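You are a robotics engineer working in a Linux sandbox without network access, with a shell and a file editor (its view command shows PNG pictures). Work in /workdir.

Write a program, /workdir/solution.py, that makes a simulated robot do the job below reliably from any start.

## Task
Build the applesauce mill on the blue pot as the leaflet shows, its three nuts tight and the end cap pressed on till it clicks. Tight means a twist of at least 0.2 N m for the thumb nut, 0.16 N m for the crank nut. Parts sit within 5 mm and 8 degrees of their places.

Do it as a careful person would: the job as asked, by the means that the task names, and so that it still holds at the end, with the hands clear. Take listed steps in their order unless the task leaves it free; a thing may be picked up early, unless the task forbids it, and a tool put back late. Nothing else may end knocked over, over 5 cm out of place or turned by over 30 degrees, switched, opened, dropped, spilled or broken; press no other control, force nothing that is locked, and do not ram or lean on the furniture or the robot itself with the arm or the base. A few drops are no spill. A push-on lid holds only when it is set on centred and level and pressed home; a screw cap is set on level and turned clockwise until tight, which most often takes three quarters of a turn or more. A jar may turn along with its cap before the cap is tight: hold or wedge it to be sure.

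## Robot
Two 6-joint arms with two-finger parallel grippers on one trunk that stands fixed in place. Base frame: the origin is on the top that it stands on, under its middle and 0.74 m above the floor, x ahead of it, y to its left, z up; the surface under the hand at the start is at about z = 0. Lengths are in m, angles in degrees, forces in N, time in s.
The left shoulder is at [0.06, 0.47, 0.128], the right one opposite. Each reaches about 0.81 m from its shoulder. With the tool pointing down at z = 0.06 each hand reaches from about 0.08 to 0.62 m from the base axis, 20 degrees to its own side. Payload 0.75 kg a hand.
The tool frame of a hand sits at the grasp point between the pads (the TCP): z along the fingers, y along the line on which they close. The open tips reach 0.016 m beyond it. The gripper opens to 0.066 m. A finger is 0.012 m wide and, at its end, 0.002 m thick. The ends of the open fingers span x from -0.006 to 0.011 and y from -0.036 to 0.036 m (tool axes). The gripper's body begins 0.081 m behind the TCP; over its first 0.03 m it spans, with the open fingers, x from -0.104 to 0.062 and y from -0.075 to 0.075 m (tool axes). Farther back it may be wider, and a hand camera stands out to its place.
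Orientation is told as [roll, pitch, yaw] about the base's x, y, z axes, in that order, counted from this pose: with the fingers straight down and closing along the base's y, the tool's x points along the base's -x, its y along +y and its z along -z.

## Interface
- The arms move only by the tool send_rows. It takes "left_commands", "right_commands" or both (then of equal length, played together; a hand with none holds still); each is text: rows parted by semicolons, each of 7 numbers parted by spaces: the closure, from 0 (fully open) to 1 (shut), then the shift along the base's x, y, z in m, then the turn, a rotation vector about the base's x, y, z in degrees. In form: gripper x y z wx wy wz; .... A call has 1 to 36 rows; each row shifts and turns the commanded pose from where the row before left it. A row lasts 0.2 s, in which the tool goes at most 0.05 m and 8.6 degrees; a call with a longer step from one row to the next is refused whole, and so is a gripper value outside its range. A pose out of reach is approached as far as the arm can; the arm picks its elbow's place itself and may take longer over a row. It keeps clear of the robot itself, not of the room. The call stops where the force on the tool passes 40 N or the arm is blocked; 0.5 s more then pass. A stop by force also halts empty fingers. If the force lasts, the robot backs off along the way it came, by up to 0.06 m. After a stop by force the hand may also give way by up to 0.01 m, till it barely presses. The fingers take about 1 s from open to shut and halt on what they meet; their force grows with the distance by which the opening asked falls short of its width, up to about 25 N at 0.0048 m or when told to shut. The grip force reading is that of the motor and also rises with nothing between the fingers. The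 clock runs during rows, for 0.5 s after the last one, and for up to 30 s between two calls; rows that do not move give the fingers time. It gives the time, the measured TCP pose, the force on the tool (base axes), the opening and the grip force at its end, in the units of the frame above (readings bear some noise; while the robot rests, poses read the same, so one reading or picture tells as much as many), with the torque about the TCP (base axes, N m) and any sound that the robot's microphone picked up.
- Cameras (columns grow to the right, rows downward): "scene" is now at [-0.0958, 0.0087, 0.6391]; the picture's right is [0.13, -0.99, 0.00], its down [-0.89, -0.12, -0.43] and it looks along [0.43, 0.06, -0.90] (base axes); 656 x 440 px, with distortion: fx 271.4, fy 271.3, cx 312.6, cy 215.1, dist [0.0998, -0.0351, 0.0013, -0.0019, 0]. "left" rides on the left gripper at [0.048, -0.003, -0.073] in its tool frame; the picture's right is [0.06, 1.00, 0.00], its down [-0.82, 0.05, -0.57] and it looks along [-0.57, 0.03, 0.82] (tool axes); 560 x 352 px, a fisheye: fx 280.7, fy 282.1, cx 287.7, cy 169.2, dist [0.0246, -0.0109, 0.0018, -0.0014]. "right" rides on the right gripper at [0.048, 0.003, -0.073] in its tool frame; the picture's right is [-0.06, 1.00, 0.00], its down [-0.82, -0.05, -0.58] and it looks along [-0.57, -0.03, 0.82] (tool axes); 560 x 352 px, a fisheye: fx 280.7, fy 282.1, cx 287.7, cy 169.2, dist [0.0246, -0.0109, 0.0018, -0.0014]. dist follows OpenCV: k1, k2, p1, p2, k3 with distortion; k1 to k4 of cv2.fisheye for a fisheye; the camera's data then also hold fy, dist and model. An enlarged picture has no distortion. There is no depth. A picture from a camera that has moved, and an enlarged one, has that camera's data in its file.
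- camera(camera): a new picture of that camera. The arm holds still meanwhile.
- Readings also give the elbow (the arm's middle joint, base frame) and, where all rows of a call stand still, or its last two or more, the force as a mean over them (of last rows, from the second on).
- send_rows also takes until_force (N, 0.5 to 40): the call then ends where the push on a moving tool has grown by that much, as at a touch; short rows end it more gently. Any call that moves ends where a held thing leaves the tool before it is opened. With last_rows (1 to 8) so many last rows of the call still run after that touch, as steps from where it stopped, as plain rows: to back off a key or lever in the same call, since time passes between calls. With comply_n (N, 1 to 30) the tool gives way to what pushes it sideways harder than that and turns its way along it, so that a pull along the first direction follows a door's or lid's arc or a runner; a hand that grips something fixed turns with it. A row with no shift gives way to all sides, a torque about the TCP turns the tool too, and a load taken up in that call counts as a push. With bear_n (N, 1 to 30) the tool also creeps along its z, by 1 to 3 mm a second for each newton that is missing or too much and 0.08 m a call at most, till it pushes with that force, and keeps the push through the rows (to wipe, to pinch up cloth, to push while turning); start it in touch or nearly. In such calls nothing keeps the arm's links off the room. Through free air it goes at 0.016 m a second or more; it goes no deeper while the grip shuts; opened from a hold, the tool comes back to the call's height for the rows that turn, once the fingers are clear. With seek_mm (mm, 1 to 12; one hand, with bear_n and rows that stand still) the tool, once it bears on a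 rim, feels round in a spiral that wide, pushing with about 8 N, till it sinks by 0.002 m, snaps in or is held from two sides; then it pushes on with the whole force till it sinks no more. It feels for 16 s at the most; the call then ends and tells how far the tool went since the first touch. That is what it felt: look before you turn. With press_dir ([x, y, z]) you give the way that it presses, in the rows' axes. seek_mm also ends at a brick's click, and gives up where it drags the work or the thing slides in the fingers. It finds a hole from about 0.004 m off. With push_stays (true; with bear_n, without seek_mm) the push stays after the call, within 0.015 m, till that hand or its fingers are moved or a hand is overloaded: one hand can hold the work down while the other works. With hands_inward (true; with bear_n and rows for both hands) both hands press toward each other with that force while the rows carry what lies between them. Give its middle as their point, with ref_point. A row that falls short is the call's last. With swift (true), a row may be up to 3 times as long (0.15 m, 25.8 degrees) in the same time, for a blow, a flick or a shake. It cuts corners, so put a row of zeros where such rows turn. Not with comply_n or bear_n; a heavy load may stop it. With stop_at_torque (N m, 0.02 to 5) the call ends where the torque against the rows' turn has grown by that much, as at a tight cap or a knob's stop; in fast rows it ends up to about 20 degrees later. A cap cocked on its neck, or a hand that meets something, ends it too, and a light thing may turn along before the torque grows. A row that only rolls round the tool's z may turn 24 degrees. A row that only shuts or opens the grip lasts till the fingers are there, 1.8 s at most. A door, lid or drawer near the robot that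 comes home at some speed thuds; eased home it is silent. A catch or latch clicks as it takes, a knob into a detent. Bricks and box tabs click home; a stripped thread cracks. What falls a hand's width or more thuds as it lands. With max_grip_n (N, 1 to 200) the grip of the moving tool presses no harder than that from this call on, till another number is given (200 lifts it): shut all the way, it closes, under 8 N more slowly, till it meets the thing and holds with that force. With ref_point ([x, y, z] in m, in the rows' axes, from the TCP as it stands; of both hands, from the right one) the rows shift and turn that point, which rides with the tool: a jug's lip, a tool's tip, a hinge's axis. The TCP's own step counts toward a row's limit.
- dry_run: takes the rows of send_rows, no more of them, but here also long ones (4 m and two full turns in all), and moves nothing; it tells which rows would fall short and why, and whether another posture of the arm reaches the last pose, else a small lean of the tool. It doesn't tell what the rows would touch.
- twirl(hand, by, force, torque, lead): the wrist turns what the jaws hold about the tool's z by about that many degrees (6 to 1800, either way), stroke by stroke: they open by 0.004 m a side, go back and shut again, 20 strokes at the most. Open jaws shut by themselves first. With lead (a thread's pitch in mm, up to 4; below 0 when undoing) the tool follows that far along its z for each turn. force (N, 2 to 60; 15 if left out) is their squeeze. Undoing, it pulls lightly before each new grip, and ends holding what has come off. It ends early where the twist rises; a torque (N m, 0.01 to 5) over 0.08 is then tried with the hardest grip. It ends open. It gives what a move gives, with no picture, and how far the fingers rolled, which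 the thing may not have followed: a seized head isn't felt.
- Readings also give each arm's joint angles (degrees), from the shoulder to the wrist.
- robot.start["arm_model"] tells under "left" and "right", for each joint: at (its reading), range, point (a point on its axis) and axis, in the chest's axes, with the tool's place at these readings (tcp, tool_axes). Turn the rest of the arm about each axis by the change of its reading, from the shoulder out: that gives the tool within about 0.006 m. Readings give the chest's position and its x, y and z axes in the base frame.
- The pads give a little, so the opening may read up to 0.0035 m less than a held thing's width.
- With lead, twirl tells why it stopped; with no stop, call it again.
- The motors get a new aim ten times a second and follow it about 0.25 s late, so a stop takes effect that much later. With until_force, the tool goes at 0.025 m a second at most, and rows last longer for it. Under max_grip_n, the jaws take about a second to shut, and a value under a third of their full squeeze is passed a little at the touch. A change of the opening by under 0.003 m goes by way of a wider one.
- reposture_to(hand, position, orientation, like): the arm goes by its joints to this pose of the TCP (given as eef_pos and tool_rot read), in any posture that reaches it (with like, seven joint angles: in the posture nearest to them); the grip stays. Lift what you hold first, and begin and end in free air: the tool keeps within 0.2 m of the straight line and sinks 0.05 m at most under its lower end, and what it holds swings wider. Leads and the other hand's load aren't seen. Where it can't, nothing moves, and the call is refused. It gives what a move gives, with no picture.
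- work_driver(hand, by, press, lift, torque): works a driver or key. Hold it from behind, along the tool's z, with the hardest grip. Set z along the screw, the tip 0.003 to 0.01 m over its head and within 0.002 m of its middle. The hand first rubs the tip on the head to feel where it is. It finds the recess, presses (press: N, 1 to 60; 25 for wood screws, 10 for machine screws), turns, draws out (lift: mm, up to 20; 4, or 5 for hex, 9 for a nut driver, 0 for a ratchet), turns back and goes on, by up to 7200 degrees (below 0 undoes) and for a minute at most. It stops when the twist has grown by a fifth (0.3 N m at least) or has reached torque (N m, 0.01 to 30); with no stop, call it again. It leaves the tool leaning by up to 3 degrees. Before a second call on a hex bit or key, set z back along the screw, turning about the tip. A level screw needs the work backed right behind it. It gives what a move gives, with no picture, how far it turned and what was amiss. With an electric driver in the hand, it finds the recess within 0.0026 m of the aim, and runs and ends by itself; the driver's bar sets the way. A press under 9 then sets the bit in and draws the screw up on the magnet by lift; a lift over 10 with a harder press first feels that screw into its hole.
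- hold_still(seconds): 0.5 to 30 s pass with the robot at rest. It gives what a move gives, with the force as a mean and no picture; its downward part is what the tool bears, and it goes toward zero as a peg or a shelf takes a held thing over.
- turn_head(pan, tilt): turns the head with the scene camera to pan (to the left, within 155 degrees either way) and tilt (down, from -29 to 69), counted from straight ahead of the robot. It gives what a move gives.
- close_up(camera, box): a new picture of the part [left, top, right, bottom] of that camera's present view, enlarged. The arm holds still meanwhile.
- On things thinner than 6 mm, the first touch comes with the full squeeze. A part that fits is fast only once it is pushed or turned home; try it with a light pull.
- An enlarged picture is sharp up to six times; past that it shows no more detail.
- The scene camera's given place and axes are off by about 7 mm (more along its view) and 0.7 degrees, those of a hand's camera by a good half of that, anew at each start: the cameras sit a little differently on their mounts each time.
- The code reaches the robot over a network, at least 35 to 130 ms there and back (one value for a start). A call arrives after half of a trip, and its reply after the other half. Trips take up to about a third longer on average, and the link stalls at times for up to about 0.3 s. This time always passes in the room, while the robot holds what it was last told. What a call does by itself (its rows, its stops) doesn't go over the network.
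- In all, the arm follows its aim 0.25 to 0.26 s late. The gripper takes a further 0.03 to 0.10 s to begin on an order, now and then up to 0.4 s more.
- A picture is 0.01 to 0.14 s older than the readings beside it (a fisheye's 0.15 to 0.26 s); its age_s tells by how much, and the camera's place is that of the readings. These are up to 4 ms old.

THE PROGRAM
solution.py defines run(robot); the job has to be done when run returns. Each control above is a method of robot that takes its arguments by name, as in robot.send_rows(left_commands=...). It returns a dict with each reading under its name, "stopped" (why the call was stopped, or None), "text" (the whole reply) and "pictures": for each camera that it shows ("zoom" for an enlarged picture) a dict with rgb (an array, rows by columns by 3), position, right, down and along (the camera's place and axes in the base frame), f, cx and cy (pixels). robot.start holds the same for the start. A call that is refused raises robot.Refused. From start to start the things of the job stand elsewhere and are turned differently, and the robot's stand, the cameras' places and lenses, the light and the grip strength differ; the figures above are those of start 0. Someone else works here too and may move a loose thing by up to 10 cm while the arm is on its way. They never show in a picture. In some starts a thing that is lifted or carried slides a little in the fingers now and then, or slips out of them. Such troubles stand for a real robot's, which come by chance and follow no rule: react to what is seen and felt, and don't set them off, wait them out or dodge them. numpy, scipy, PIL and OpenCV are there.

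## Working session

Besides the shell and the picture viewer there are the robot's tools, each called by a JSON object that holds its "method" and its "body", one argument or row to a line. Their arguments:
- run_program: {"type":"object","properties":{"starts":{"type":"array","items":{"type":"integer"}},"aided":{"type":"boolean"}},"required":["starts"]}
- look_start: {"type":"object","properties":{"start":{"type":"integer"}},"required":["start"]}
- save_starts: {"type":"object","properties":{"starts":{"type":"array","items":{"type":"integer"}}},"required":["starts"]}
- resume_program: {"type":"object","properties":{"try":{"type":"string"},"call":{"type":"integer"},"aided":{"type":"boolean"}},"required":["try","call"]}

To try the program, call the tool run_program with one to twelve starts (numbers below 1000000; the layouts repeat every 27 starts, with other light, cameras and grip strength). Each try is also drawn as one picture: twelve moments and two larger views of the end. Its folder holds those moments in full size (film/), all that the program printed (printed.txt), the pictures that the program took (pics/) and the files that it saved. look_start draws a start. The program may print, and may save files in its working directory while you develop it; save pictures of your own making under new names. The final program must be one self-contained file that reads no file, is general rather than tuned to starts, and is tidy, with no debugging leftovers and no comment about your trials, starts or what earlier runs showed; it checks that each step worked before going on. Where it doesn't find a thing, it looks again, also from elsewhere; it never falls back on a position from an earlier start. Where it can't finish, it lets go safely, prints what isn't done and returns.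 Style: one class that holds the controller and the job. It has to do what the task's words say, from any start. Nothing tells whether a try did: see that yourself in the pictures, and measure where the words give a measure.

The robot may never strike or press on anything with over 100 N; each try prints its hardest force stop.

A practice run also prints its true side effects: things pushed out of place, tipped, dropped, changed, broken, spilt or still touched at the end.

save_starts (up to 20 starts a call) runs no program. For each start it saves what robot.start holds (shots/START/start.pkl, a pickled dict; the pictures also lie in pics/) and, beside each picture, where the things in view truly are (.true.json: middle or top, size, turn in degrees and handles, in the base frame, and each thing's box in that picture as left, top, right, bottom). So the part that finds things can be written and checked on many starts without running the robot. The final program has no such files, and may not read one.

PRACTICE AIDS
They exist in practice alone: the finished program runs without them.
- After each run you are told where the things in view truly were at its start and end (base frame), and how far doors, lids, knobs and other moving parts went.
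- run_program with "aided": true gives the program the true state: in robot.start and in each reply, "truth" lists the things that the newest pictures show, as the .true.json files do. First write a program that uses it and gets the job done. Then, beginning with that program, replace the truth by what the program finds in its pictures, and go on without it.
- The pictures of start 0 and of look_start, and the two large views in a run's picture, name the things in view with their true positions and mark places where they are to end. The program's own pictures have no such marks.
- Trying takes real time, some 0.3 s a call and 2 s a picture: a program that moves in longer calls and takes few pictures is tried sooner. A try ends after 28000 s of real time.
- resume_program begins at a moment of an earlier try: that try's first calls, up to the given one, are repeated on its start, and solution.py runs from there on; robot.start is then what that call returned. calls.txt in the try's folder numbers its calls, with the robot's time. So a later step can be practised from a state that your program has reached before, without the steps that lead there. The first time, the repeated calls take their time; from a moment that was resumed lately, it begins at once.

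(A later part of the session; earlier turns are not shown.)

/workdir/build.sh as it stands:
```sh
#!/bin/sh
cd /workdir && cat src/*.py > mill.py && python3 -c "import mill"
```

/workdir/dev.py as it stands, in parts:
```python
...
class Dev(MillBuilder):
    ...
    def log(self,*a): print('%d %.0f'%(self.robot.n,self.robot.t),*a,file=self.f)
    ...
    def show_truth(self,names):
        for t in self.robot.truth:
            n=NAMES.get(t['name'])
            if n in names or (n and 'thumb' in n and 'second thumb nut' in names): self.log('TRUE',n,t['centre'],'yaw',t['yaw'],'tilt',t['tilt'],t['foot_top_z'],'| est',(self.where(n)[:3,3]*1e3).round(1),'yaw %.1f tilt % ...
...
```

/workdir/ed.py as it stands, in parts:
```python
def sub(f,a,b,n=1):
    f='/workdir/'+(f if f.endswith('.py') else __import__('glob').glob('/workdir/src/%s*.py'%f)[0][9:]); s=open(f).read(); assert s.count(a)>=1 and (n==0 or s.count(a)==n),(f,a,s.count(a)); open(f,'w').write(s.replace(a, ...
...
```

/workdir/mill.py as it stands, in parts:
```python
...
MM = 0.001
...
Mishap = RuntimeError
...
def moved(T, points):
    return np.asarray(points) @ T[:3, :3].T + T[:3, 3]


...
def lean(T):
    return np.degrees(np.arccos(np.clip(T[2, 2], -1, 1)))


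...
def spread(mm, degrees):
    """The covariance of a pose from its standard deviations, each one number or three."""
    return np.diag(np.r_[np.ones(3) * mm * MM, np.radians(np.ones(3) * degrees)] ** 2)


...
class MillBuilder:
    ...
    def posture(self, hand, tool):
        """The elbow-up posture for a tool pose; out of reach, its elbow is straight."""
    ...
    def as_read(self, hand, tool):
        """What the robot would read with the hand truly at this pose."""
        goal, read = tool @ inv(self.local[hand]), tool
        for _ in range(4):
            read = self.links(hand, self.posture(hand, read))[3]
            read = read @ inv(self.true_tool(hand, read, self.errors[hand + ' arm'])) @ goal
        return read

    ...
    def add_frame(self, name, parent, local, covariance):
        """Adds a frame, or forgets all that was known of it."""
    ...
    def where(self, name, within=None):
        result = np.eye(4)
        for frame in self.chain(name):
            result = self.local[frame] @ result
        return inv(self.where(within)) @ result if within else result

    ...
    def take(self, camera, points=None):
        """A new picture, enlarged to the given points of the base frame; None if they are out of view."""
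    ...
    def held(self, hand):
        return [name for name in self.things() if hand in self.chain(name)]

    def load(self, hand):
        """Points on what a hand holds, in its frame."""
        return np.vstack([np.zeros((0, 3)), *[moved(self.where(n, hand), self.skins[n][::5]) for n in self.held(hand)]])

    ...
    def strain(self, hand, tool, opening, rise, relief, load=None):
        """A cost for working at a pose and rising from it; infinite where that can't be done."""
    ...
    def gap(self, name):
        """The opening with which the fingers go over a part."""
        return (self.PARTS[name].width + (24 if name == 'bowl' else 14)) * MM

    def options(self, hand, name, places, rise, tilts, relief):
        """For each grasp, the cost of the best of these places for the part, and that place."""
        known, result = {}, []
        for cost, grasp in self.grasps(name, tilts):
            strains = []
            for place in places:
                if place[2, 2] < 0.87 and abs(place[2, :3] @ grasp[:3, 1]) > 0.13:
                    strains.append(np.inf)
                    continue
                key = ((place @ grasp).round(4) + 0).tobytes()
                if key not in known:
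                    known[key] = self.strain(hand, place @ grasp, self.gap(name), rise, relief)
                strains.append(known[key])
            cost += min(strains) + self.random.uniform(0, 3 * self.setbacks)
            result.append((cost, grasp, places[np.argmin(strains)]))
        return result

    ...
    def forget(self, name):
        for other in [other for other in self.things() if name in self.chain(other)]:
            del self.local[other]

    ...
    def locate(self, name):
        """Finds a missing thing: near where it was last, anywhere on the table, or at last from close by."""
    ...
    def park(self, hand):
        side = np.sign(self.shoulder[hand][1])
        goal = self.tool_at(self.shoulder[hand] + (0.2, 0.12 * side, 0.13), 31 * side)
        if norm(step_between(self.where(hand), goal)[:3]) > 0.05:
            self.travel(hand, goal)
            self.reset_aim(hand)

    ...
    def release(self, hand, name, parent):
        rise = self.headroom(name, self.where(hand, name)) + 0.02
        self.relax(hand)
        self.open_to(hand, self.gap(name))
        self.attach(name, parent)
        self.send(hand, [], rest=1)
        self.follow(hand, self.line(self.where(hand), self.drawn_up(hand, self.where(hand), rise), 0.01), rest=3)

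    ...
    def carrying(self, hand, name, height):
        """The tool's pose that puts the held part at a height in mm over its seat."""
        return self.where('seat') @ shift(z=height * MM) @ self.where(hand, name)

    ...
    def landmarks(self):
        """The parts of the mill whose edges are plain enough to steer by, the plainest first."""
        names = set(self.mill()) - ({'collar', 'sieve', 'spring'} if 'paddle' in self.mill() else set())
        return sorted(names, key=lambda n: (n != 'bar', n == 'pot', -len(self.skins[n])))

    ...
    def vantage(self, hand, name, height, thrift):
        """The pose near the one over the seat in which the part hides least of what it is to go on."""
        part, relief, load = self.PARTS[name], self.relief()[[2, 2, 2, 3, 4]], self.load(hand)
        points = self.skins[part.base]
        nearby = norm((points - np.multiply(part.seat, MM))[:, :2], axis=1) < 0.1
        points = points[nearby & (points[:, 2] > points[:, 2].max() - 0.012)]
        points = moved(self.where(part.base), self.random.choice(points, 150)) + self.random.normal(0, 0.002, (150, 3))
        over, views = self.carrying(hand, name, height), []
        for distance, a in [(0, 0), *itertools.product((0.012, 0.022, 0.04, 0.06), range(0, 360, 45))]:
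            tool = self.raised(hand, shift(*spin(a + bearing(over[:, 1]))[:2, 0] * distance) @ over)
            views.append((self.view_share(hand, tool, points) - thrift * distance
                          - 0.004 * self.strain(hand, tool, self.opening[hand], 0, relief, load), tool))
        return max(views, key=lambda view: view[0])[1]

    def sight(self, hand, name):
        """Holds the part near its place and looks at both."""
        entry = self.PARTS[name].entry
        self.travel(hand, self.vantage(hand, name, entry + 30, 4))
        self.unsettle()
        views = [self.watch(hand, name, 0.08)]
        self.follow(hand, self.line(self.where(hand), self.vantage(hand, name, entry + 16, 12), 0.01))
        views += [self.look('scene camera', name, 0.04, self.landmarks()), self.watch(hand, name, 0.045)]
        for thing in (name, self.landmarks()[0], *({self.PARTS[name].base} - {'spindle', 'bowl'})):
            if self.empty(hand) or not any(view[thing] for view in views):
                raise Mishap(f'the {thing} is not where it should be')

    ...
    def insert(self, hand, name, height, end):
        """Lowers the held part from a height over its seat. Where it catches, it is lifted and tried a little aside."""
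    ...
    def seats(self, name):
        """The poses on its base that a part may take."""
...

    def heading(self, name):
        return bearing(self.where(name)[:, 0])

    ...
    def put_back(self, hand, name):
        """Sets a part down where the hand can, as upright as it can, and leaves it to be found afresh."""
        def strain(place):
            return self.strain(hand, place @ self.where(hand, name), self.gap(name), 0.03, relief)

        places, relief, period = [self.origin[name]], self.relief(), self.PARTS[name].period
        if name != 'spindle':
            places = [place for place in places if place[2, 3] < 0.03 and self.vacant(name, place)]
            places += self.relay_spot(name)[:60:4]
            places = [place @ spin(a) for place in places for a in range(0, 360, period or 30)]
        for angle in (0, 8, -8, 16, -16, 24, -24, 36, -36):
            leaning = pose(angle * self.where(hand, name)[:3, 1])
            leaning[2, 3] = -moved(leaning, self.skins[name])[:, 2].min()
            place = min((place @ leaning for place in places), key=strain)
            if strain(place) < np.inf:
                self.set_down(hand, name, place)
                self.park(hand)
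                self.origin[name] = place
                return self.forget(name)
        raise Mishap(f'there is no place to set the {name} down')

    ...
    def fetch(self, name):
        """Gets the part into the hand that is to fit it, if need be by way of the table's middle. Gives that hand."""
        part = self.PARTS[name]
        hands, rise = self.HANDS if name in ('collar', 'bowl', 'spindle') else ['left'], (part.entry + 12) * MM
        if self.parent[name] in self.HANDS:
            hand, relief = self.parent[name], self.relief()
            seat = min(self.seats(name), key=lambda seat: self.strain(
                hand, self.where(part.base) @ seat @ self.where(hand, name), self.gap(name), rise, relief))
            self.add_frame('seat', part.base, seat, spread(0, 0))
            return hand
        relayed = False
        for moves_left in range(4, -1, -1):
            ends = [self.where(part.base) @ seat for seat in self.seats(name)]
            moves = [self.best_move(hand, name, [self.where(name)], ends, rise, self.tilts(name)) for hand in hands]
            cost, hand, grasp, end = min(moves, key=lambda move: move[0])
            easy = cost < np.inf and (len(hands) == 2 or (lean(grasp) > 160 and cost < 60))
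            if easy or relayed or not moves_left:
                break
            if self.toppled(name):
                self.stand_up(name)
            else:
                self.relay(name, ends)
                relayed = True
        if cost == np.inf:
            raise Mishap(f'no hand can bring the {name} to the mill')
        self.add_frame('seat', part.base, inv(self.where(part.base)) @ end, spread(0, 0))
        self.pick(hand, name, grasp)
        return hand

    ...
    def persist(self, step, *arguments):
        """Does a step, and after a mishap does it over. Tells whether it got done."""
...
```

View /workdir/v/a.jpg

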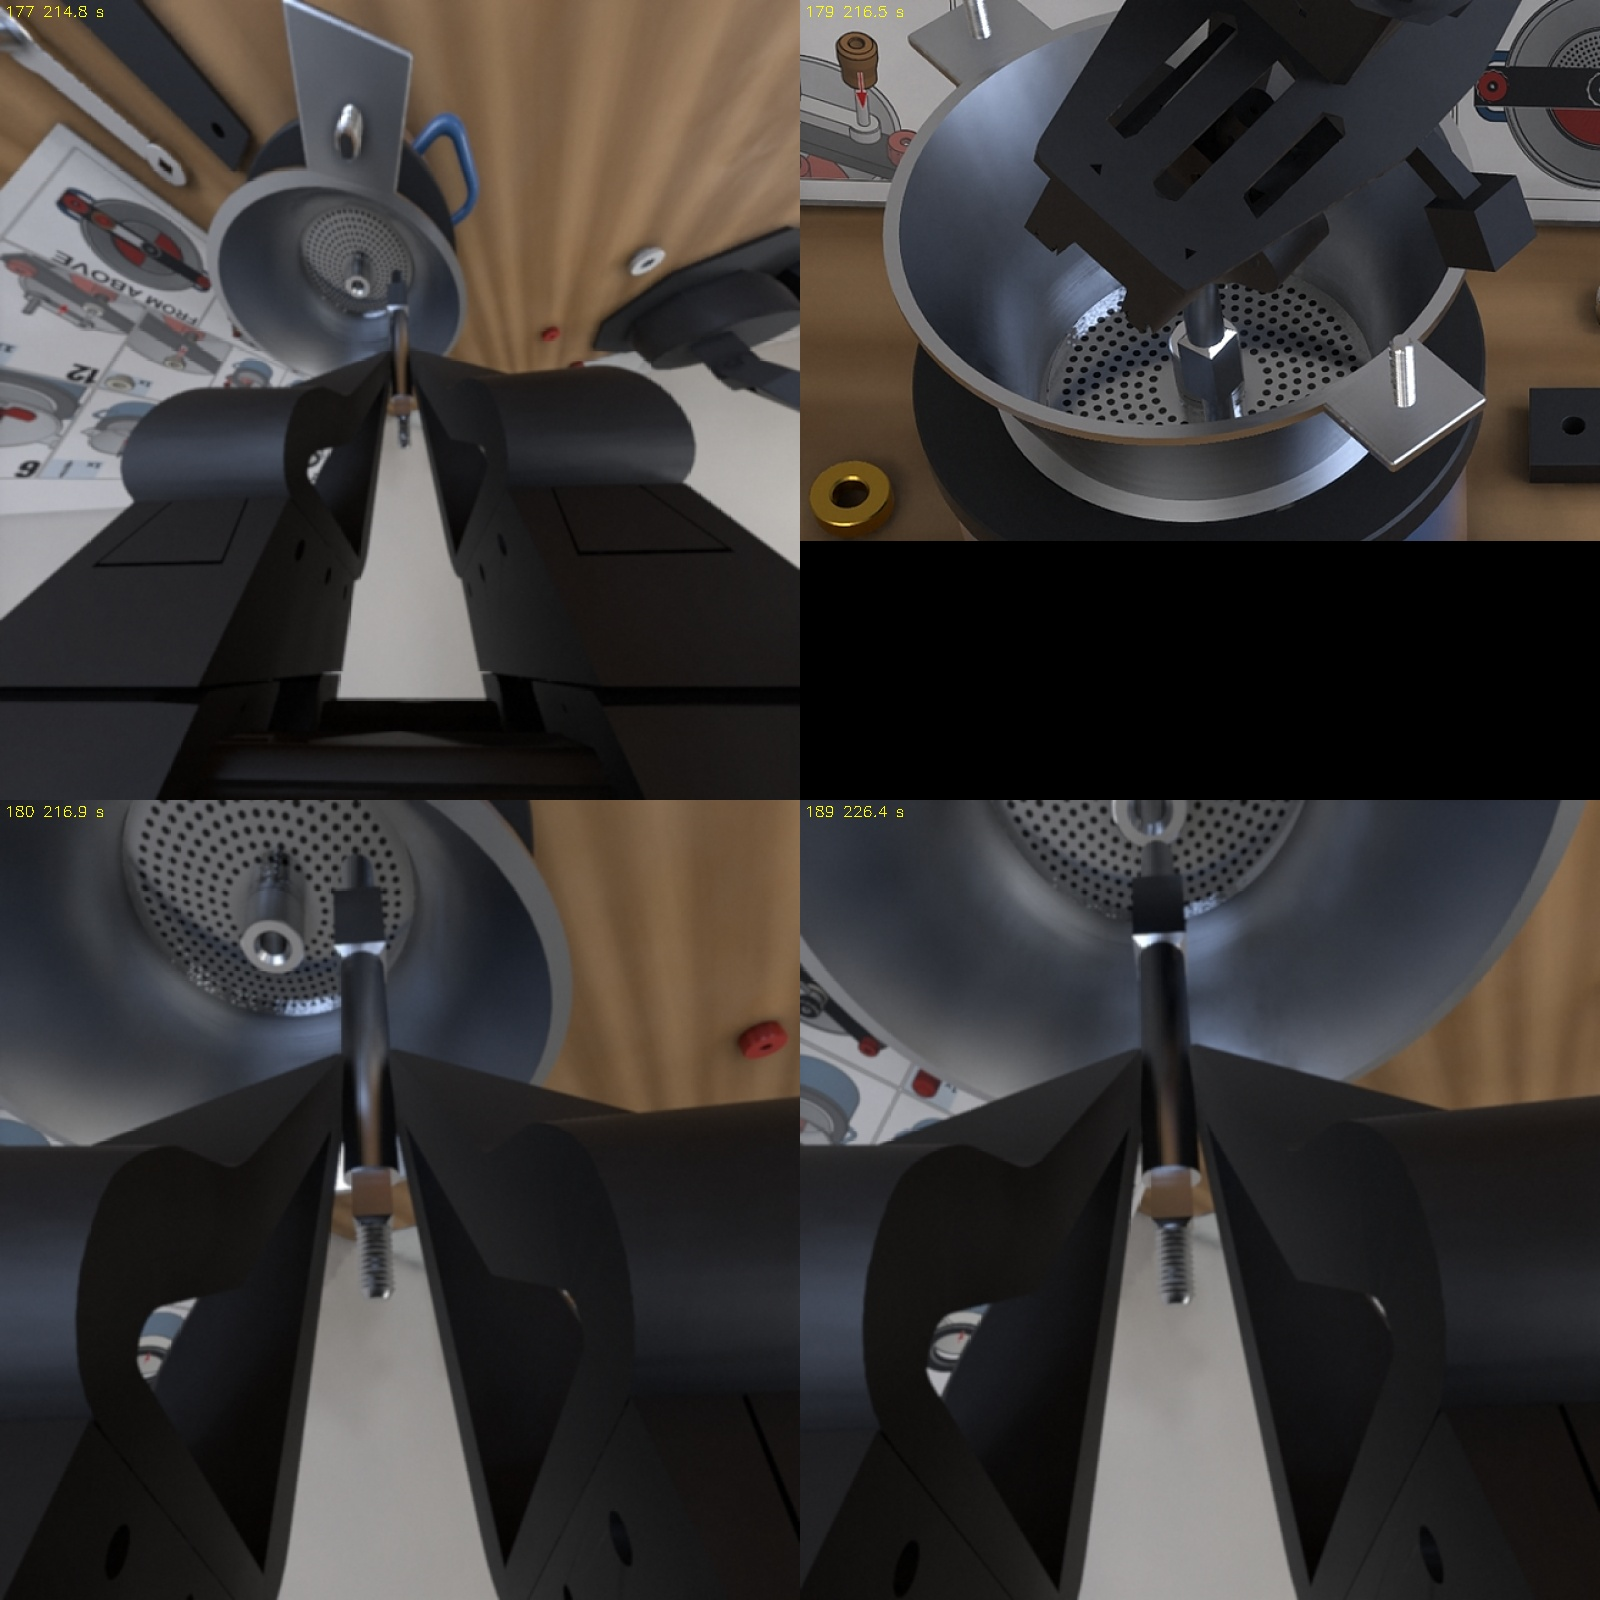

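```bash
cd /workdir && cat ed.py && cat > e9.py <<'E'
from ed import *
sub('40','''                    known[key] = self.strain(hand, place @ grasp, self.gap(name), rise, relief)
''','''                    known[key] = self.strain(hand, place @ grasp, self.gap(name), rise, relief)
                    if name == 'spindle':
                        # It swivels between the fingers, and only a bent elbow has the reach to make up for that.
                        known[key] += (max(0, 45 - self.posture(hand, place @ grasp)[2]) / 4) ** 2
''')
sub('60','''        """The parts of the mill whose edges are plain enough to steer by, the plainest first."""
''','''        """The things at the seat whose edges are plain enough to steer by, the plainest first."""
        if self.parent.get('seat') == 'holder':
            return ['holder']
''')
sub('60','''        part, relief, load = self.PARTS[name], self.relief()[[2, 2, 2, 3, 4]], self.load(hand)
        points = self.skins[part.base]
        nearby = norm((points - np.multiply(part.seat, MM))[:, :2], axis=1) < 0.1
''','''        base, relief, load = self.parent['seat'], self.relief()[[2, 2, 2, 3, 4]], self.load(hand)
        points = self.skins[base]
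        nearby = norm((points - self.local['seat'][:3, 3])[:, :2], axis=1) < 0.1
''')
sub('60','''points = moved(self.where(part.base), self.random.choice''','''points = moved(self.where(base), self.random.choice''')
sub('60','''*({self.PARTS[name].base} - {'spindle', 'bowl'})''','''*({self.parent['seat']} - {'spindle', 'bowl'})''')
sub('60','''    def heading(self, name):
''','''    def choose_seat(self, name, base):
        """Takes that seat on a base which suits the way a part is held. Tells whether the hand can work there."""
        hand, relief, rise = self.parent[name], self.relief(), (self.PARTS[name].entry + 12) * MM
        strains = [self.strain(hand, self.where(base) @ seat @ self.where(hand, name), self.gap(name), rise, relief)
                   for seat in self.seats(name)]
        self.add_frame('seat', base, self.seats(name)[np.argmin(strains)], spread(0, 0))
        return min(strains) < np.inf

    def heading(self, name):
''')
sub('60','''        places, relief, period = [self.origin[name]], self.relief(), self.PARTS[name].period
''','''        if name == 'spindle' and self.setbacks < 5 and self.choose_seat(name, 'holder'):
            self.insert(hand, name, self.PARTS[name].entry, 0)
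            self.release(hand, name, 'holder')
            self.park(hand)
            return self.forget(name)
        places, relief, period = [self.origin[name]], self.relief(), self.PARTS[name].period
''')
sub('60','''            hand, relief = self.parent[name], self.relief()
            seat = min(self.seats(name), key=lambda seat: self.strain(
                hand, self.where(part.base) @ seat @ self.where(hand, name), self.gap(name), rise, relief))
            self.add_frame('seat', part.base, seat, spread(0, 0))
            return hand
''','''            if self.choose_seat(name, part.base):
                return self.parent[name]
            self.put_back(self.parent[name], name)
            self.locate(name)
''')
E
python3 e9.py && ./build.sh && diff mill_048.py mill.py | grep -c . && timeout 500 python3 rm_.py
cat > spin_.py <<'E'
import sys; sys.path.insert(0,'/workdir')
from dev import *
class Sp(Dev):
    forced=0
    def line_up(self,hand,name,h):
        if name=='spindle':
            self.log('PIV',self.parent['seat'],'%.1f'%lean(self.grasp[name]@self.local[name]),self.posture(hand,self.as_read(hand,self.carrying(hand,name,h+4))).round())
            self.take('scene camera'); self.show_truth(['spindle'])
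            if not self.forced: self.forced=1; raise Mishap('forced')
        return super().line_up(hand,name,h)
    def choose_seat(self,name,base):
        r=super().choose_seat(name,base); self.log('SEAT',name,base,r)
        if self.forced==1 and base=='sieve': self.forced=2; return False
        return r
def run(robot):
    m=Sp(robot); m.persist(m.survey)
    for name in ('collar','bowl','sieve','spindle'): m.log('RESULT',name,m.persist(m.add_part,name))
E
cp spin_.py solution.py
```

```text
def sub(f,a,b,n=1):
    f='/workdir/'+(f if f.endswith('.py') else __import__('glob').glob('/workdir/src/%s*.py'%f)[0][9:]); s=open(f).read(); assert s.count(a)>=1 and (n==0 or s.count(a)==n),(f,a,s.count(a)); open(f,'w').write(s.replace(a,b))
def method(f,name,new):
    """replace (or with new='' delete) a method"""
    import re,glob
    f=glob.glob('/workdir/src/%s*.py'%f)[0]; s=open(f).read()
    m=re.search(r'(    @staticmethod\n)?    def %s\(.*?(?=\n    (def |@|# ----)|\Z)'%name,s,re.S); assert m,name
    open(f,'w').write(s[:m.start()]+(new.strip('\n')+'\n' if new else '')+s[m.end()+(0 if new else 1):])
52
371 20 [0.38 0.07] [ 0.59 -0.24] right c10 tilt 30 z72 piv -30..9 post [60. 48. 41. -4. 61.  7.] | left -
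370 19 [0.34 0.14] [ 0.55 -0.19] right c23 tilt 45 z72 piv -17..14 post [64. 47. 50.  6. 39. -8.] | left -
368 17 [0.32 0.07] [ 0.46 -0.34] right c10 tilt 30 z72 piv -27..18 post [65. 38. 57. -1. 54.  2.] | left -
367 16 [0.25 0.06] [ 0.48 -0.28] right c2 tilt 15 z72 piv -40..11 post [70. 43. 46. -1. 76. -0.] | left -
365 14 [0.34 0.08] [ 0.37 -0.29] right c10 tilt 30 z72 piv -28..12 post [62. 44. 48.  2. 58. -3.] | left -
364 13 [0.26 0.08] [ 0.39 -0.31] right c9 tilt 15 z72 piv -40..6 post [71. 49. 35. -0. 81. -0.] | left -
363 12 [0.27 0.07] [ 0.42 -0.36] right c8 tilt 15 z72 piv -40..7 post [68. 48. 36.  1. 80. -7.] | left -
362 11 [0.37 0.13] [ 0.55 -0.27] right c24 tilt 45 z72 piv -40..13 post [ 60.  48.  48.  15.  41. -21.] | left -
361 10 [0.34 0.09] [ 0.55 -0.27] right c9 tilt 30 z72 piv -29..10 post [63. 47. 43.  1. 60. -3.] | left -
360 9 [0.28 0.05] [ 0.41 -0.31] right c4 tilt 15 z72 piv -40..9 post [66. 45. 41.  2. 78. -7.] | left -
```

{"method": "run_program", "body": {
  "starts": [372,374,377,381,383,384,385,386,389,395],
  "aided": true
}}

```text
start 372: the program ran to its end; ended at 396 s after 316 calls; force stops 0; side effects: none; picture: runs/049_start372/film.png
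truly, at the start (base frame, m): enamel pot middle [0.403, 0.091, 0.04], turned -178.0 degrees; pot collar middle [0.316, -0.095, 0.009], turned -90.0 degrees; mill bowl middle [0.443, 0.395, 0.051], turned -90.0 degrees; sieve disc middle [0.265, 0.275, 0.011], turned -113.0 degrees; spindle middle [0.521, -0.274, 0.06], turned -73.0 degrees; sweep paddle middle [0.126, -0.237, 0.02], turned -68.0 degrees; spring middle [0.596, -0.237, 0.012], turned -57.0 degrees; thrust washer middle [0.422, 0.211, 0.004], turned 104.0 degrees; bridge bar middle [0.446, -0.11, 0.005], turned -90.0 degrees; bearing bush middle [0.145, 0.313, 0.009], turned 87.0 degrees; crank middle [0.502, -0.07, 0.025], turned -90.0 degrees; wooden grip middle [0.502, -0.175, 0.016], turned 1.0 degrees; thumb nut middle [0.184, 0.57, 0.007], turned -26.0 degrees; thumb nut middle [0.237, 0.401, 0.007], turned -20.0 degrees; crank nut middle [0.63, -0.169, 0.008], turned -68.0 degrees; end cap middle [0.409, -0.336, 0.008], turned -14.0 degrees
truly, at the end (base frame, m): enamel pot middle [0.403, 0.091, 0.04], turned -178.0 degrees; pot collar middle [0.403, 0.09, 0.083], turned -22.0 degrees; mill bowl middle [0.402, 0.091, 0.125], turned -140.0 degrees; sieve disc middle [0.402, 0.089, 0.089], turned -119.0 degrees; spindle middle [0.402, 0.089, 0.139], turned -155.0 degrees; sweep paddle middle [0.126, -0.237, 0.02], turned -68.0 degrees; spring middle [0.596, -0.237, 0.012], turned -57.0 degrees; thrust washer middle [0.422, 0.211, 0.004], turned 104.0 degrees; bridge bar middle [0.446, -0.11, 0.005], turned -90.0 degrees; bearing bush middle [0.145, 0.313, 0.009], turned 87.0 degrees; crank middle [0.502, -0.07, 0.025], turned -90.0 degrees; wooden grip middle [0.502, -0.175, 0.016],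 turned 1.0 degrees; thumb nut middle [0.184, 0.57, 0.007], turned -26.0 degrees; thumb nut middle [0.237, 0.401, 0.007], turned -20.0 degrees; crank nut middle [0.63, -0.169, 0.008], turned -68.0 degrees; end cap middle [0.409, -0.336, 0.008], turned -14.0 degrees

start 374: the program ran to its end; ended at 302 s after 223 calls; force stops 0; side effects: none; picture: runs/049_start374/film.png
truly, at the start (base frame, m): enamel pot middle [0.316, 0.134, 0.04], turned -88.0 degrees; pot collar middle [0.305, -0.075, 0.009], turned -92.0 degrees; mill bowl middle [0.564, 0.462, 0.051], turned 10.0 degrees; sieve disc middle [0.352, 0.323, 0.011], turned -165.0 degrees; spindle middle [0.584, -0.265, 0.06], turned -101.0 degrees; sweep paddle middle [0.21, -0.229, 0.02], turned 103.0 degrees; spring middle [0.398, -0.28, 0.012], turned -76.0 degrees; thrust washer middle [0.337, 0.489, 0.004], turned -125.0 degrees; bridge bar middle [0.436, -0.109, 0.005], turned -83.0 degrees; bearing bush middle [0.273, 0.435, 0.009], turned 151.0 degrees; crank middle [0.64, -0.171, 0.025], turned 151.0 degrees; wooden grip middle [0.502, -0.013, 0.016], turned -4.0 degrees; thumb nut middle [0.108, 0.342, 0.007], turned 140.0 degrees; thumb nut middle [0.443, 0.256, 0.007], turned 127.0 degrees; crank nut middle [0.448, -0.286, 0.008], turned -68.0 degrees; end cap middle [0.125, -0.258, 0.008], turned -118.0 degrees
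truly, at the end (base frame, m): enamel pot middle [0.316, 0.134, 0.04], turned -88.0 degrees; pot collar middle [0.317, 0.133, 0.083], turned -49.0 degrees; mill bowl middle [0.317, 0.131, 0.125], turned 38.0 degrees; sieve disc middle [0.316, 0.129, 0.089], turned 161.0 degrees; spindle middle [0.316, 0.129, 0.139], turned 10.0 degrees; sweep paddle middle [0.21, -0.229, 0.02], turned 103.0 degrees; spring middle [0.398, -0.28, 0.012], turned -76.0 degrees; thrust washer middle [0.337, 0.489, 0.004], turned -125.0 degrees; bridge bar middle [0.436, -0.109, 0.005], turned -83.0 degrees; bearing bush middle [0.273, 0.435, 0.009], turned 151.0 degrees; crank middle [0.64, -0.171, 0.025], turned 151.0 degrees; wooden grip middle [0.502, -0.013, 0.016], turned -4.0 degrees; thumb nut middle [0.108, 0.342, 0.007], turned 140.0 degrees; thumb nut middle [0.443, 0.256, 0.007], turned 127.0 degrees; crank nut middle [0.448, -0.286, 0.008], turned -68.0 degrees; end cap middle [0.125, -0.258, 0.008], turned -118.0 degrees

start 377: the program ran to its end; ended at 300 s after 224 calls; force stops 0; side effects: none; picture: runs/049_start377/film.png
truly, at the start (base frame, m): enamel pot middle [0.38, 0.069, 0.04], turned 20.0 degrees; pot collar middle [0.227, -0.148, 0.009], turned -91.0 degrees; mill bowl middle [0.434, 0.365, 0.051], turned -88.0 degrees; sieve disc middle [0.127, 0.254, 0.011], turned 82.0 degrees; spindle middle [0.391, -0.319, 0.06], turned -61.0 degrees; sweep paddle middle [0.256, -0.321, 0.02], turned -101.0 degrees; spring middle [0.495, -0.325, 0.012], turned 80.0 degrees; thrust washer middle [0.396, 0.214, 0.004], turned 138.0 degrees; bridge bar middle [0.446, -0.16, 0.005], turned -90.0 degrees; bearing bush middle [0.165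, 0.111, 0.009], turned -89.0 degrees; crank middle [0.506, -0.123, 0.025], turned -88.0 degrees; wooden grip middle [0.498, -0.202, 0.016], turned 81.0 degrees; thumb nut middle [0.238, 0.38, 0.007], turned -92.0 degrees; thumb nut middle [0.289, 0.379, 0.007], turned 20.0 degrees; crank nut middle [0.511, -0.253, 0.008], turned -127.0 degrees; end cap middle [0.491, -0.43, 0.008], turned 113.0 degrees
truly, at the end (base frame, m): enamel pot middle [0.38, 0.069, 0.04], turned 20.0 degrees; pot collar middle [0.38, 0.07, 0.083], turned -9.0 degrees; mill bowl middle [0.379, 0.07, 0.125], turned -142.0 degrees; sieve disc middle [0.379, 0.071, 0.089], turned 107.0 degrees; spindle middle [0.379, 0.072, 0.139], turned -22.0 degrees; sweep paddle middle [0.256, -0.321, 0.02], turned -101.0 degrees; spring middle [0.495, -0.325, 0.012], turned 80.0 degrees; thrust washer middle [0.396, 0.214, 0.004], turned 138.0 degrees; bridge bar middle [0.446, -0.16, 0.005], turned -90.0 degrees; bearing bush middle [0.165, 0.111, 0.009], turned -89.0 degrees; crank middle [0.506, -0.123, 0.025], turned -88.0 degrees; wooden grip middle [0.498, -0.202, 0.016], turned 81.0 degrees; thumb nut middle [0.238, 0.38, 0.007], turned -92.0 degrees; thumb nut middle [0.289, 0.379, 0.007], turned 20.0 degrees; crank nut middle [0.511, -0.253, 0.008], turned -127.0 degrees; end cap middle [0.491, -0.43, 0.008], turned 113.0 degrees

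start 381: the program ran to its end; ended at 280 s after 223 calls; force stops 0; side effects: none; picture: runs/049_start381/film.png
truly, at the start (base frame, m): enamel pot middle [0.273, 0.091, 0.04], turned -4.0 degrees; pot collar middle [0.225, -0.13, 0.009], turned -105.0 degrees; mill bowl middle [0.393, 0.345, 0.051], turned -90.0 degrees; sieve disc middle [0.236, 0.275, 0.011], turned -84.0 degrees; spindle middle [0.425, -0.322, 0.06], turned -77.0 degrees; sweep paddle middle [0.116, -0.337, 0.02], turned 101.0 degrees; spring middle [0.423, -0.427, 0.012], turned -89.0 degrees; thrust washer middle [0.169, 0.375, 0.004], turned 0.0 degrees; bridge bar middle [0.377, -0.13, 0.005], turned -95.0 degrees; bearing bush middle [0.099, 0.137, 0.009], turned 104.0 degrees; crank middle [0.458, -0.115, 0.025], turned -87.0 degrees; wooden grip middle [0.212, -0.274, 0.016], turned 78.0 degrees; thumb nut middle [0.263, 0.421, 0.007], turned 151.0 degrees; thumb nut middle [0.232, 0.364, 0.007], turned 172.0 degrees; crank nut middle [0.496, -0.223, 0.008], turned -119.0 degrees; end cap middle [0.417, -0.386, 0.008], turned -46.0 degrees
truly, at the end (base frame, m): enamel pot middle [0.273, 0.091, 0.04], turned -4.0 degrees; pot collar middle [0.272, 0.092, 0.083], turned -63.0 degrees; mill bowl middle [0.273, 0.091, 0.125], turned -150.0 degrees; sieve disc middle [0.274, 0.093, 0.089], turned -113.0 degrees; spindle middle [0.274, 0.093, 0.139], turned -75.0 degrees; sweep paddle middle [0.116, -0.337, 0.02], turned 101.0 degrees; spring middle [0.423, -0.427, 0.012], turned -89.0 degrees; thrust washer middle [0.169, 0.375, 0.004], turned 0.0 degrees; bridge bar middle [0.377, -0.13, 0.005], turned -95.0 degrees; bearing bush middle [0.099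, 0.137, 0.009], turned 104.0 degrees; crank middle [0.458, -0.115, 0.025], turned -87.0 degrees; wooden grip middle [0.212, -0.274, 0.016], turned 78.0 degrees; thumb nut middle [0.263, 0.421, 0.007], turned 151.0 degrees; thumb nut middle [0.232, 0.364, 0.007], turned 172.0 degrees; crank nut middle [0.496, -0.223, 0.008], turned -119.0 degrees; end cap middle [0.417, -0.386, 0.008], turned -46.0 degrees

start 383: the program ran to its end; ended at 285 s after 231 calls; force stops 0; side effects: none; picture: runs/049_start383/film.png
truly, at the start (base frame, m): enamel pot middle [0.3, 0.083, 0.04], turned -81.0 degrees; pot collar middle [0.33, -0.142, 0.009], turned -88.0 degrees; mill bowl middle [0.445, 0.359, 0.051], turned -91.0 degrees; sieve disc middle [0.28, 0.481, 0.011], turned -119.0 degrees; spindle middle [0.498, -0.325, 0.06], turned -90.0 degrees; sweep paddle middle [0.089, -0.194, 0.02], turned -81.0 degrees; spring middle [0.208, -0.203, 0.012], turned 125.0 degrees; thrust washer middle [0.072, 0.261, 0.004], turned 158.0 degrees; bridge bar middle [0.478, -0.158, 0.005], turned -93.0 degrees; bearing bush middle [0.144, 0.161, 0.009], turned 136.0 degrees; crank middle [0.459, 0.043, 0.025], turned -175.0 degrees; wooden grip middle [0.68, -0.174, 0.016], turned -70.0 degrees; thumb nut middle [0.123, 0.293, 0.007], turned -131.0 degrees; thumb nut middle [0.258, 0.27, 0.007], turned 119.0 degrees; crank nut middle [0.621, -0.24, 0.008], turned 23.0 degrees; end cap middle [0.353, -0.281, 0.008], turned 65.0 degrees
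truly, at the end (base frame, m): enamel pot middle [0.3, 0.083, 0.04], turned -81.0 degrees; pot collar middle [0.3, 0.084, 0.083], turned -22.0 degrees; mill bowl middle [0.299, 0.084, 0.125], turned -150.0 degrees; sieve disc middle [0.299, 0.082, 0.089], turned -179.0 degrees; spindle middle [0.299, 0.082, 0.139], turned -30.0 degrees; sweep paddle middle [0.089, -0.194, 0.02], turned -81.0 degrees; spring middle [0.208, -0.203, 0.012], turned 125.0 degrees; thrust washer middle [0.072, 0.261, 0.004], turned 158.0 degrees; bridge bar middle [0.478, -0.158, 0.005], turned -93.0 degrees; bearing bush middle [0.144, 0.161, 0.009], turned 136.0 degrees; crank middle [0.459, 0.043, 0.025], turned -175.0 degrees; wooden grip middle [0.68, -0.174, 0.016], turned -70.0 degrees; thumb nut middle [0.123, 0.293, 0.007], turned -131.0 degrees; thumb nut middle [0.258, 0.27, 0.007], turned 119.0 degrees; crank nut middle [0.621, -0.24, 0.008], turned 23.0 degrees; end cap middle [0.353, -0.281, 0.008], turned 65.0 degrees

start 384: the program ran to its end; ended at 285 s after 245 calls; force stops 0; side effects: none; picture: runs/049_start384/film.png
truly, at the start (base frame, m): enamel pot middle [0.424, 0.185, 0.04], turned 72.0 degrees; pot collar middle [0.316, -0.045, 0.009], turned -90.0 degrees; mill bowl middle [0.481, 0.536, 0.051], turned 9.0 degrees; sieve disc middle [0.201, 0.505, 0.011], turned 20.0 degrees; spindle middle [0.499, -0.228, 0.06], turned -92.0 degrees; sweep paddle middle [0.157, -0.103, 0.02], turned -30.0 degrees; spring middle [0.61, -0.249, 0.012], turned -63.0 degrees; thrust washer middle [0.281, 0.204, 0.004], turned -87.0 degrees; bridge bar middle [0.455, -0.073, 0.005], turned -89.0 degrees; bearing bush middle [0.507, 0.397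, 0.009], turned 108.0 degrees; crank middle [0.547, -0.13, 0.025], turned 2.0 degrees; wooden grip middle [0.402, -0.265, 0.016], turned -150.0 degrees; thumb nut middle [0.31, 0.578, 0.007], turned -171.0 degrees; thumb nut middle [0.275, 0.373, 0.007], turned -116.0 degrees; crank nut middle [0.613, -0.193, 0.008], turned 58.0 degrees; end cap middle [0.509, -0.022, 0.008], turned -105.0 degrees
truly, at the end (base frame, m): enamel pot middle [0.424, 0.185, 0.04], turned 72.0 degrees; pot collar middle [0.423, 0.185, 0.083], turned -39.0 degrees; mill bowl middle [0.424, 0.185, 0.125], turned 53.0 degrees; sieve disc middle [0.424, 0.186, 0.089], turned 9.0 degrees; spindle middle [0.424, 0.187, 0.139], turned -97.0 degrees; sweep paddle middle [0.157, -0.103, 0.02], turned -30.0 degrees; spring middle [0.61, -0.249, 0.012], turned -63.0 degrees; thrust washer middle [0.281, 0.204, 0.004], turned -87.0 degrees; bridge bar middle [0.455, -0.073, 0.005], turned -89.0 degrees; bearing bush middle [0.507, 0.397, 0.009], turned 108.0 degrees; crank middle [0.547, -0.13, 0.025], turned 2.0 degrees; wooden grip middle [0.402, -0.265, 0.016], turned -150.0 degrees; thumb nut middle [0.31, 0.578, 0.007], turned -171.0 degrees; thumb nut middle [0.275, 0.373, 0.007], turned -116.0 degrees; crank nut middle [0.613, -0.193, 0.008], turned 58.0 degrees; end cap middle [0.509, -0.022, 0.008], turned -105.0 degrees

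start 385: the program ran to its end; ended at 285 s after 220 calls; force stops 0; side effects: none; picture: runs/049_start385/film.png
truly, at the start (base frame, m): enamel pot middle [0.305, 0.091, 0.04], turned -86.0 degrees; pot collar middle [0.235, -0.164, 0.009], turned -106.0 degrees; mill bowl middle [0.394, 0.354, 0.051], turned -89.0 degrees; sieve disc middle [0.06, 0.208, 0.011], turned -23.0 degrees; spindle middle [0.456, -0.316, 0.06], turned -85.0 degrees; sweep paddle middle [0.16, -0.341, 0.02], turned -8.0 degrees; spring middle [0.577, -0.264, 0.012], turned -167.0 degrees; thrust washer middle [0.183, 0.175, 0.004], turned 44.0 degrees; bridge bar middle [0.43, -0.145, 0.005], turned -86.0 degrees; bearing bush middle [0.23, 0.489, 0.009], turned -155.0 degrees; crank middle [0.352, -0.345, 0.025], turned -113.0 degrees; wooden grip middle [0.412, -0.403, 0.016], turned 173.0 degrees; thumb nut middle [0.186, 0.35, 0.007], turned 5.0 degrees; thumb nut middle [0.238, 0.364, 0.007], turned -100.0 degrees; crank nut middle [0.437, 0.041, 0.008], turned 51.0 degrees; end cap middle [0.606, -0.321, 0.008], turned -173.0 degrees
truly, at the end (base frame, m): enamel pot middle [0.305, 0.091, 0.04], turned -86.0 degrees; pot collar middle [0.304, 0.093, 0.083], turned -148.0 degrees; mill bowl middle [0.303, 0.094, 0.125], turned -146.0 degrees; sieve disc middle [0.301, 0.094, 0.089], turned 12.0 degrees; spindle middle [0.301, 0.094, 0.139], turned -40.0 degrees; sweep paddle middle [0.16, -0.341, 0.02], turned -8.0 degrees; spring middle [0.577, -0.264, 0.012], turned -167.0 degrees; thrust washer middle [0.183, 0.175, 0.004], turned 44.0 degrees; bridge bar middle [0.43, -0.145, 0.005], turned -86.0 degrees; bearing bush middle [0.23,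 0.489, 0.009], turned -155.0 degrees; crank middle [0.352, -0.345, 0.025], turned -113.0 degrees; wooden grip middle [0.412, -0.403, 0.016], turned 173.0 degrees; thumb nut middle [0.186, 0.35, 0.007], turned 5.0 degrees; thumb nut middle [0.238, 0.364, 0.007], turned -100.0 degrees; crank nut middle [0.437, 0.041, 0.008], turned 51.0 degrees; end cap middle [0.606, -0.321, 0.008], turned -173.0 degrees

start 386: the program ran to its end; ended at 283 s after 224 calls; force stops 0; side effects: none; picture: runs/049_start386/film.png
truly, at the start (base frame, m): enamel pot middle [0.269, 0.067, 0.04], turned -96.0 degrees; pot collar middle [0.261, -0.166, 0.009], turned -90.0 degrees; mill bowl middle [0.389, 0.366, 0.051], turned -93.0 degrees; sieve disc middle [0.232, 0.269, 0.011], turned -89.0 degrees; spindle middle [0.435, -0.313, 0.06], turned -78.0 degrees; sweep paddle middle [0.223, -0.35, 0.02], turned 1.0 degrees; spring middle [0.36, -0.286, 0.012], turned -104.0 degrees; thrust washer middle [0.186, 0.402, 0.004], turned -138.0 degrees; bridge bar middle [0.446, -0.158, 0.005], turned -87.0 degrees; bearing bush middle [0.139, 0.325, 0.009], turned -178.0 degrees; crank middle [0.435, 0.029, 0.025], turned 77.0 degrees; wooden grip middle [0.639, -0.285, 0.016], turned -24.0 degrees; thumb nut middle [0.265, 0.449, 0.007], turned -100.0 degrees; thumb nut middle [0.271, 0.352, 0.007], turned -71.0 degrees; crank nut middle [0.516, -0.196, 0.008], turned -97.0 degrees; end cap middle [0.379, -0.21, 0.008], turned -15.0 degrees
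truly, at the end (base frame, m): enamel pot middle [0.269, 0.067, 0.04], turned -96.0 degrees; pot collar middle [0.268, 0.067, 0.083], turned -70.0 degrees; mill bowl middle [0.267, 0.068, 0.125], turned -153.0 degrees; sieve disc middle [0.265, 0.068, 0.089], turned -107.0 degrees; spindle middle [0.265, 0.068, 0.139], turned -48.0 degrees; sweep paddle middle [0.223, -0.35, 0.02], turned 1.0 degrees; spring middle [0.36, -0.286, 0.012], turned -104.0 degrees; thrust washer middle [0.186, 0.402, 0.004], turned -138.0 degrees; bridge bar middle [0.446, -0.158, 0.005], turned -87.0 degrees; bearing bush middle [0.139, 0.325, 0.009], turned -178.0 degrees; crank middle [0.435, 0.029, 0.025], turned 77.0 degrees; wooden grip middle [0.639, -0.285, 0.016], turned -24.0 degrees; thumb nut middle [0.265, 0.449, 0.007], turned -100.0 degrees; thumb nut middle [0.271, 0.352, 0.007], turned -71.0 degrees; crank nut middle [0.516, -0.196, 0.008], turned -97.0 degrees; end cap middle [0.379, -0.21, 0.008], turned -15.0 degrees

start 389: the program ran to its end; ended at 308 s after 234 calls; force stops 0; side effects: none; picture: runs/049_start389/film.png
truly, at the start (base frame, m): enamel pot middle [0.364, 0.126, 0.04], turned -89.0 degrees; pot collar middle [0.27, -0.112, 0.009], turned -91.0 degrees; mill bowl middle [0.428, 0.424, 0.051], turned -82.0 degrees; sieve disc middle [0.2, 0.371, 0.011], turned -161.0 degrees; spindle middle [0.538, -0.277, 0.06], turned -95.0 degrees; sweep paddle middle [0.159, -0.267, 0.02], turned -1.0 degrees; spring middle [0.2, -0.341, 0.012], turned 49.0 degrees; thrust washer middle [0.206, 0.126, 0.004], turned -3.0 degrees; bridge bar middle [0.443, -0.12, 0.005], turned -89.0 degrees; bearing bush middle [0.218,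 0.532, 0.009], turned 138.0 degrees; crank middle [0.504, -0.015, 0.025], turned 67.0 degrees; wooden grip middle [0.563, -0.117, 0.016], turned 100.0 degrees; thumb nut middle [0.233, 0.196, 0.007], turned -116.0 degrees; thumb nut middle [0.428, 0.265, 0.007], turned 1.0 degrees; crank nut middle [0.508, 0.118, 0.008], turned -147.0 degrees; end cap middle [0.397, -0.256, 0.008], turned -53.0 degrees
truly, at the end (base frame, m): enamel pot middle [0.364, 0.126, 0.04], turned -89.0 degrees; pot collar middle [0.363, 0.127, 0.083], turned -21.0 degrees; mill bowl middle [0.362, 0.128, 0.125], turned -138.0 degrees; sieve disc middle [0.36, 0.128, 0.089], turned -179.0 degrees; spindle middle [0.36, 0.128, 0.139], turned 72.0 degrees; sweep paddle middle [0.159, -0.267, 0.02], turned -1.0 degrees; spring middle [0.2, -0.341, 0.012], turned 49.0 degrees; thrust washer middle [0.206, 0.126, 0.004], turned -3.0 degrees; bridge bar middle [0.443, -0.12, 0.005], turned -89.0 degrees; bearing bush middle [0.218, 0.532, 0.009], turned 138.0 degrees; crank middle [0.504, -0.015, 0.025], turned 67.0 degrees; wooden grip middle [0.563, -0.117, 0.016], turned 100.0 degrees; thumb nut middle [0.233, 0.196, 0.007], turned -116.0 degrees; thumb nut middle [0.428, 0.265, 0.007], turned 1.0 degrees; crank nut middle [0.508, 0.118, 0.008], turned -147.0 degrees; end cap middle [0.397, -0.256, 0.008], turned -53.0 degrees

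start 395: the program ran to its end; ended at 312 s after 246 calls; force stops 0; side effects: none; picture: runs/049_start395/film.png
truly, at the start (base frame, m): enamel pot middle [0.321, 0.068, 0.04], turned -94.0 degrees; pot collar middle [0.299, -0.145, 0.009], turned -89.0 degrees; mill bowl middle [0.452, 0.434, 0.051], turned 104.0 degrees; sieve disc middle [0.137, 0.152, 0.011], turned 56.0 degrees; spindle middle [0.457, -0.336, 0.06], turned -93.0 degrees; sweep paddle middle [0.076, -0.228, 0.02], turned 92.0 degrees; spring middle [0.529, -0.36, 0.012], turned 141.0 degrees; thrust washer middle [0.413, 0.251, 0.004], turned 76.0 degrees; bridge bar middle [0.516, -0.248, 0.005], turned -4.0 degrees; bearing bush middle [0.364, 0.269, 0.009], turned 93.0 degrees; crank middle [0.463, 0.108, 0.025], turned -3.0 degrees; wooden grip middle [0.493, -0.109, 0.016], turned 66.0 degrees; thumb nut middle [0.283, 0.331, 0.007], turned 15.0 degrees; thumb nut middle [0.474, 0.236, 0.007], turned 109.0 degrees; crank nut middle [0.596, -0.332, 0.008], turned -167.0 degrees; end cap middle [0.102, -0.056, 0.008], turned 77.0 degrees
truly, at the end (base frame, m): enamel pot middle [0.321, 0.068, 0.04], turned -94.0 degrees; pot collar middle [0.32, 0.068, 0.083], turned -122.0 degrees; mill bowl middle [0.321, 0.068, 0.125], turned 33.0 degrees; sieve disc middle [0.323, 0.067, 0.089], turned 72.0 degrees; spindle middle [0.323, 0.067, 0.139], turned -42.0 degrees; sweep paddle middle [0.076, -0.228, 0.02], turned 92.0 degrees; spring middle [0.529, -0.36, 0.012], turned 141.0 degrees; thrust washer middle [0.413, 0.251, 0.004], turned 76.0 degrees; bridge bar middle [0.516, -0.248, 0.005], turned -4.0 degrees; bearing bush middle [0.364, 0.269, 0.009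], turned 93.0 degrees; crank middle [0.463, 0.108, 0.025], turned -3.0 degrees; wooden grip middle [0.493, -0.109, 0.016], turned 66.0 degrees; thumb nut middle [0.283, 0.331, 0.007], turned 15.0 degrees; thumb nut middle [0.474, 0.236, 0.007], turned 109.0 degrees; crank nut middle [0.596, -0.332, 0.008], turned -167.0 degrees; end cap middle [0.102, -0.056, 0.008], turned 77.0 degrees
```

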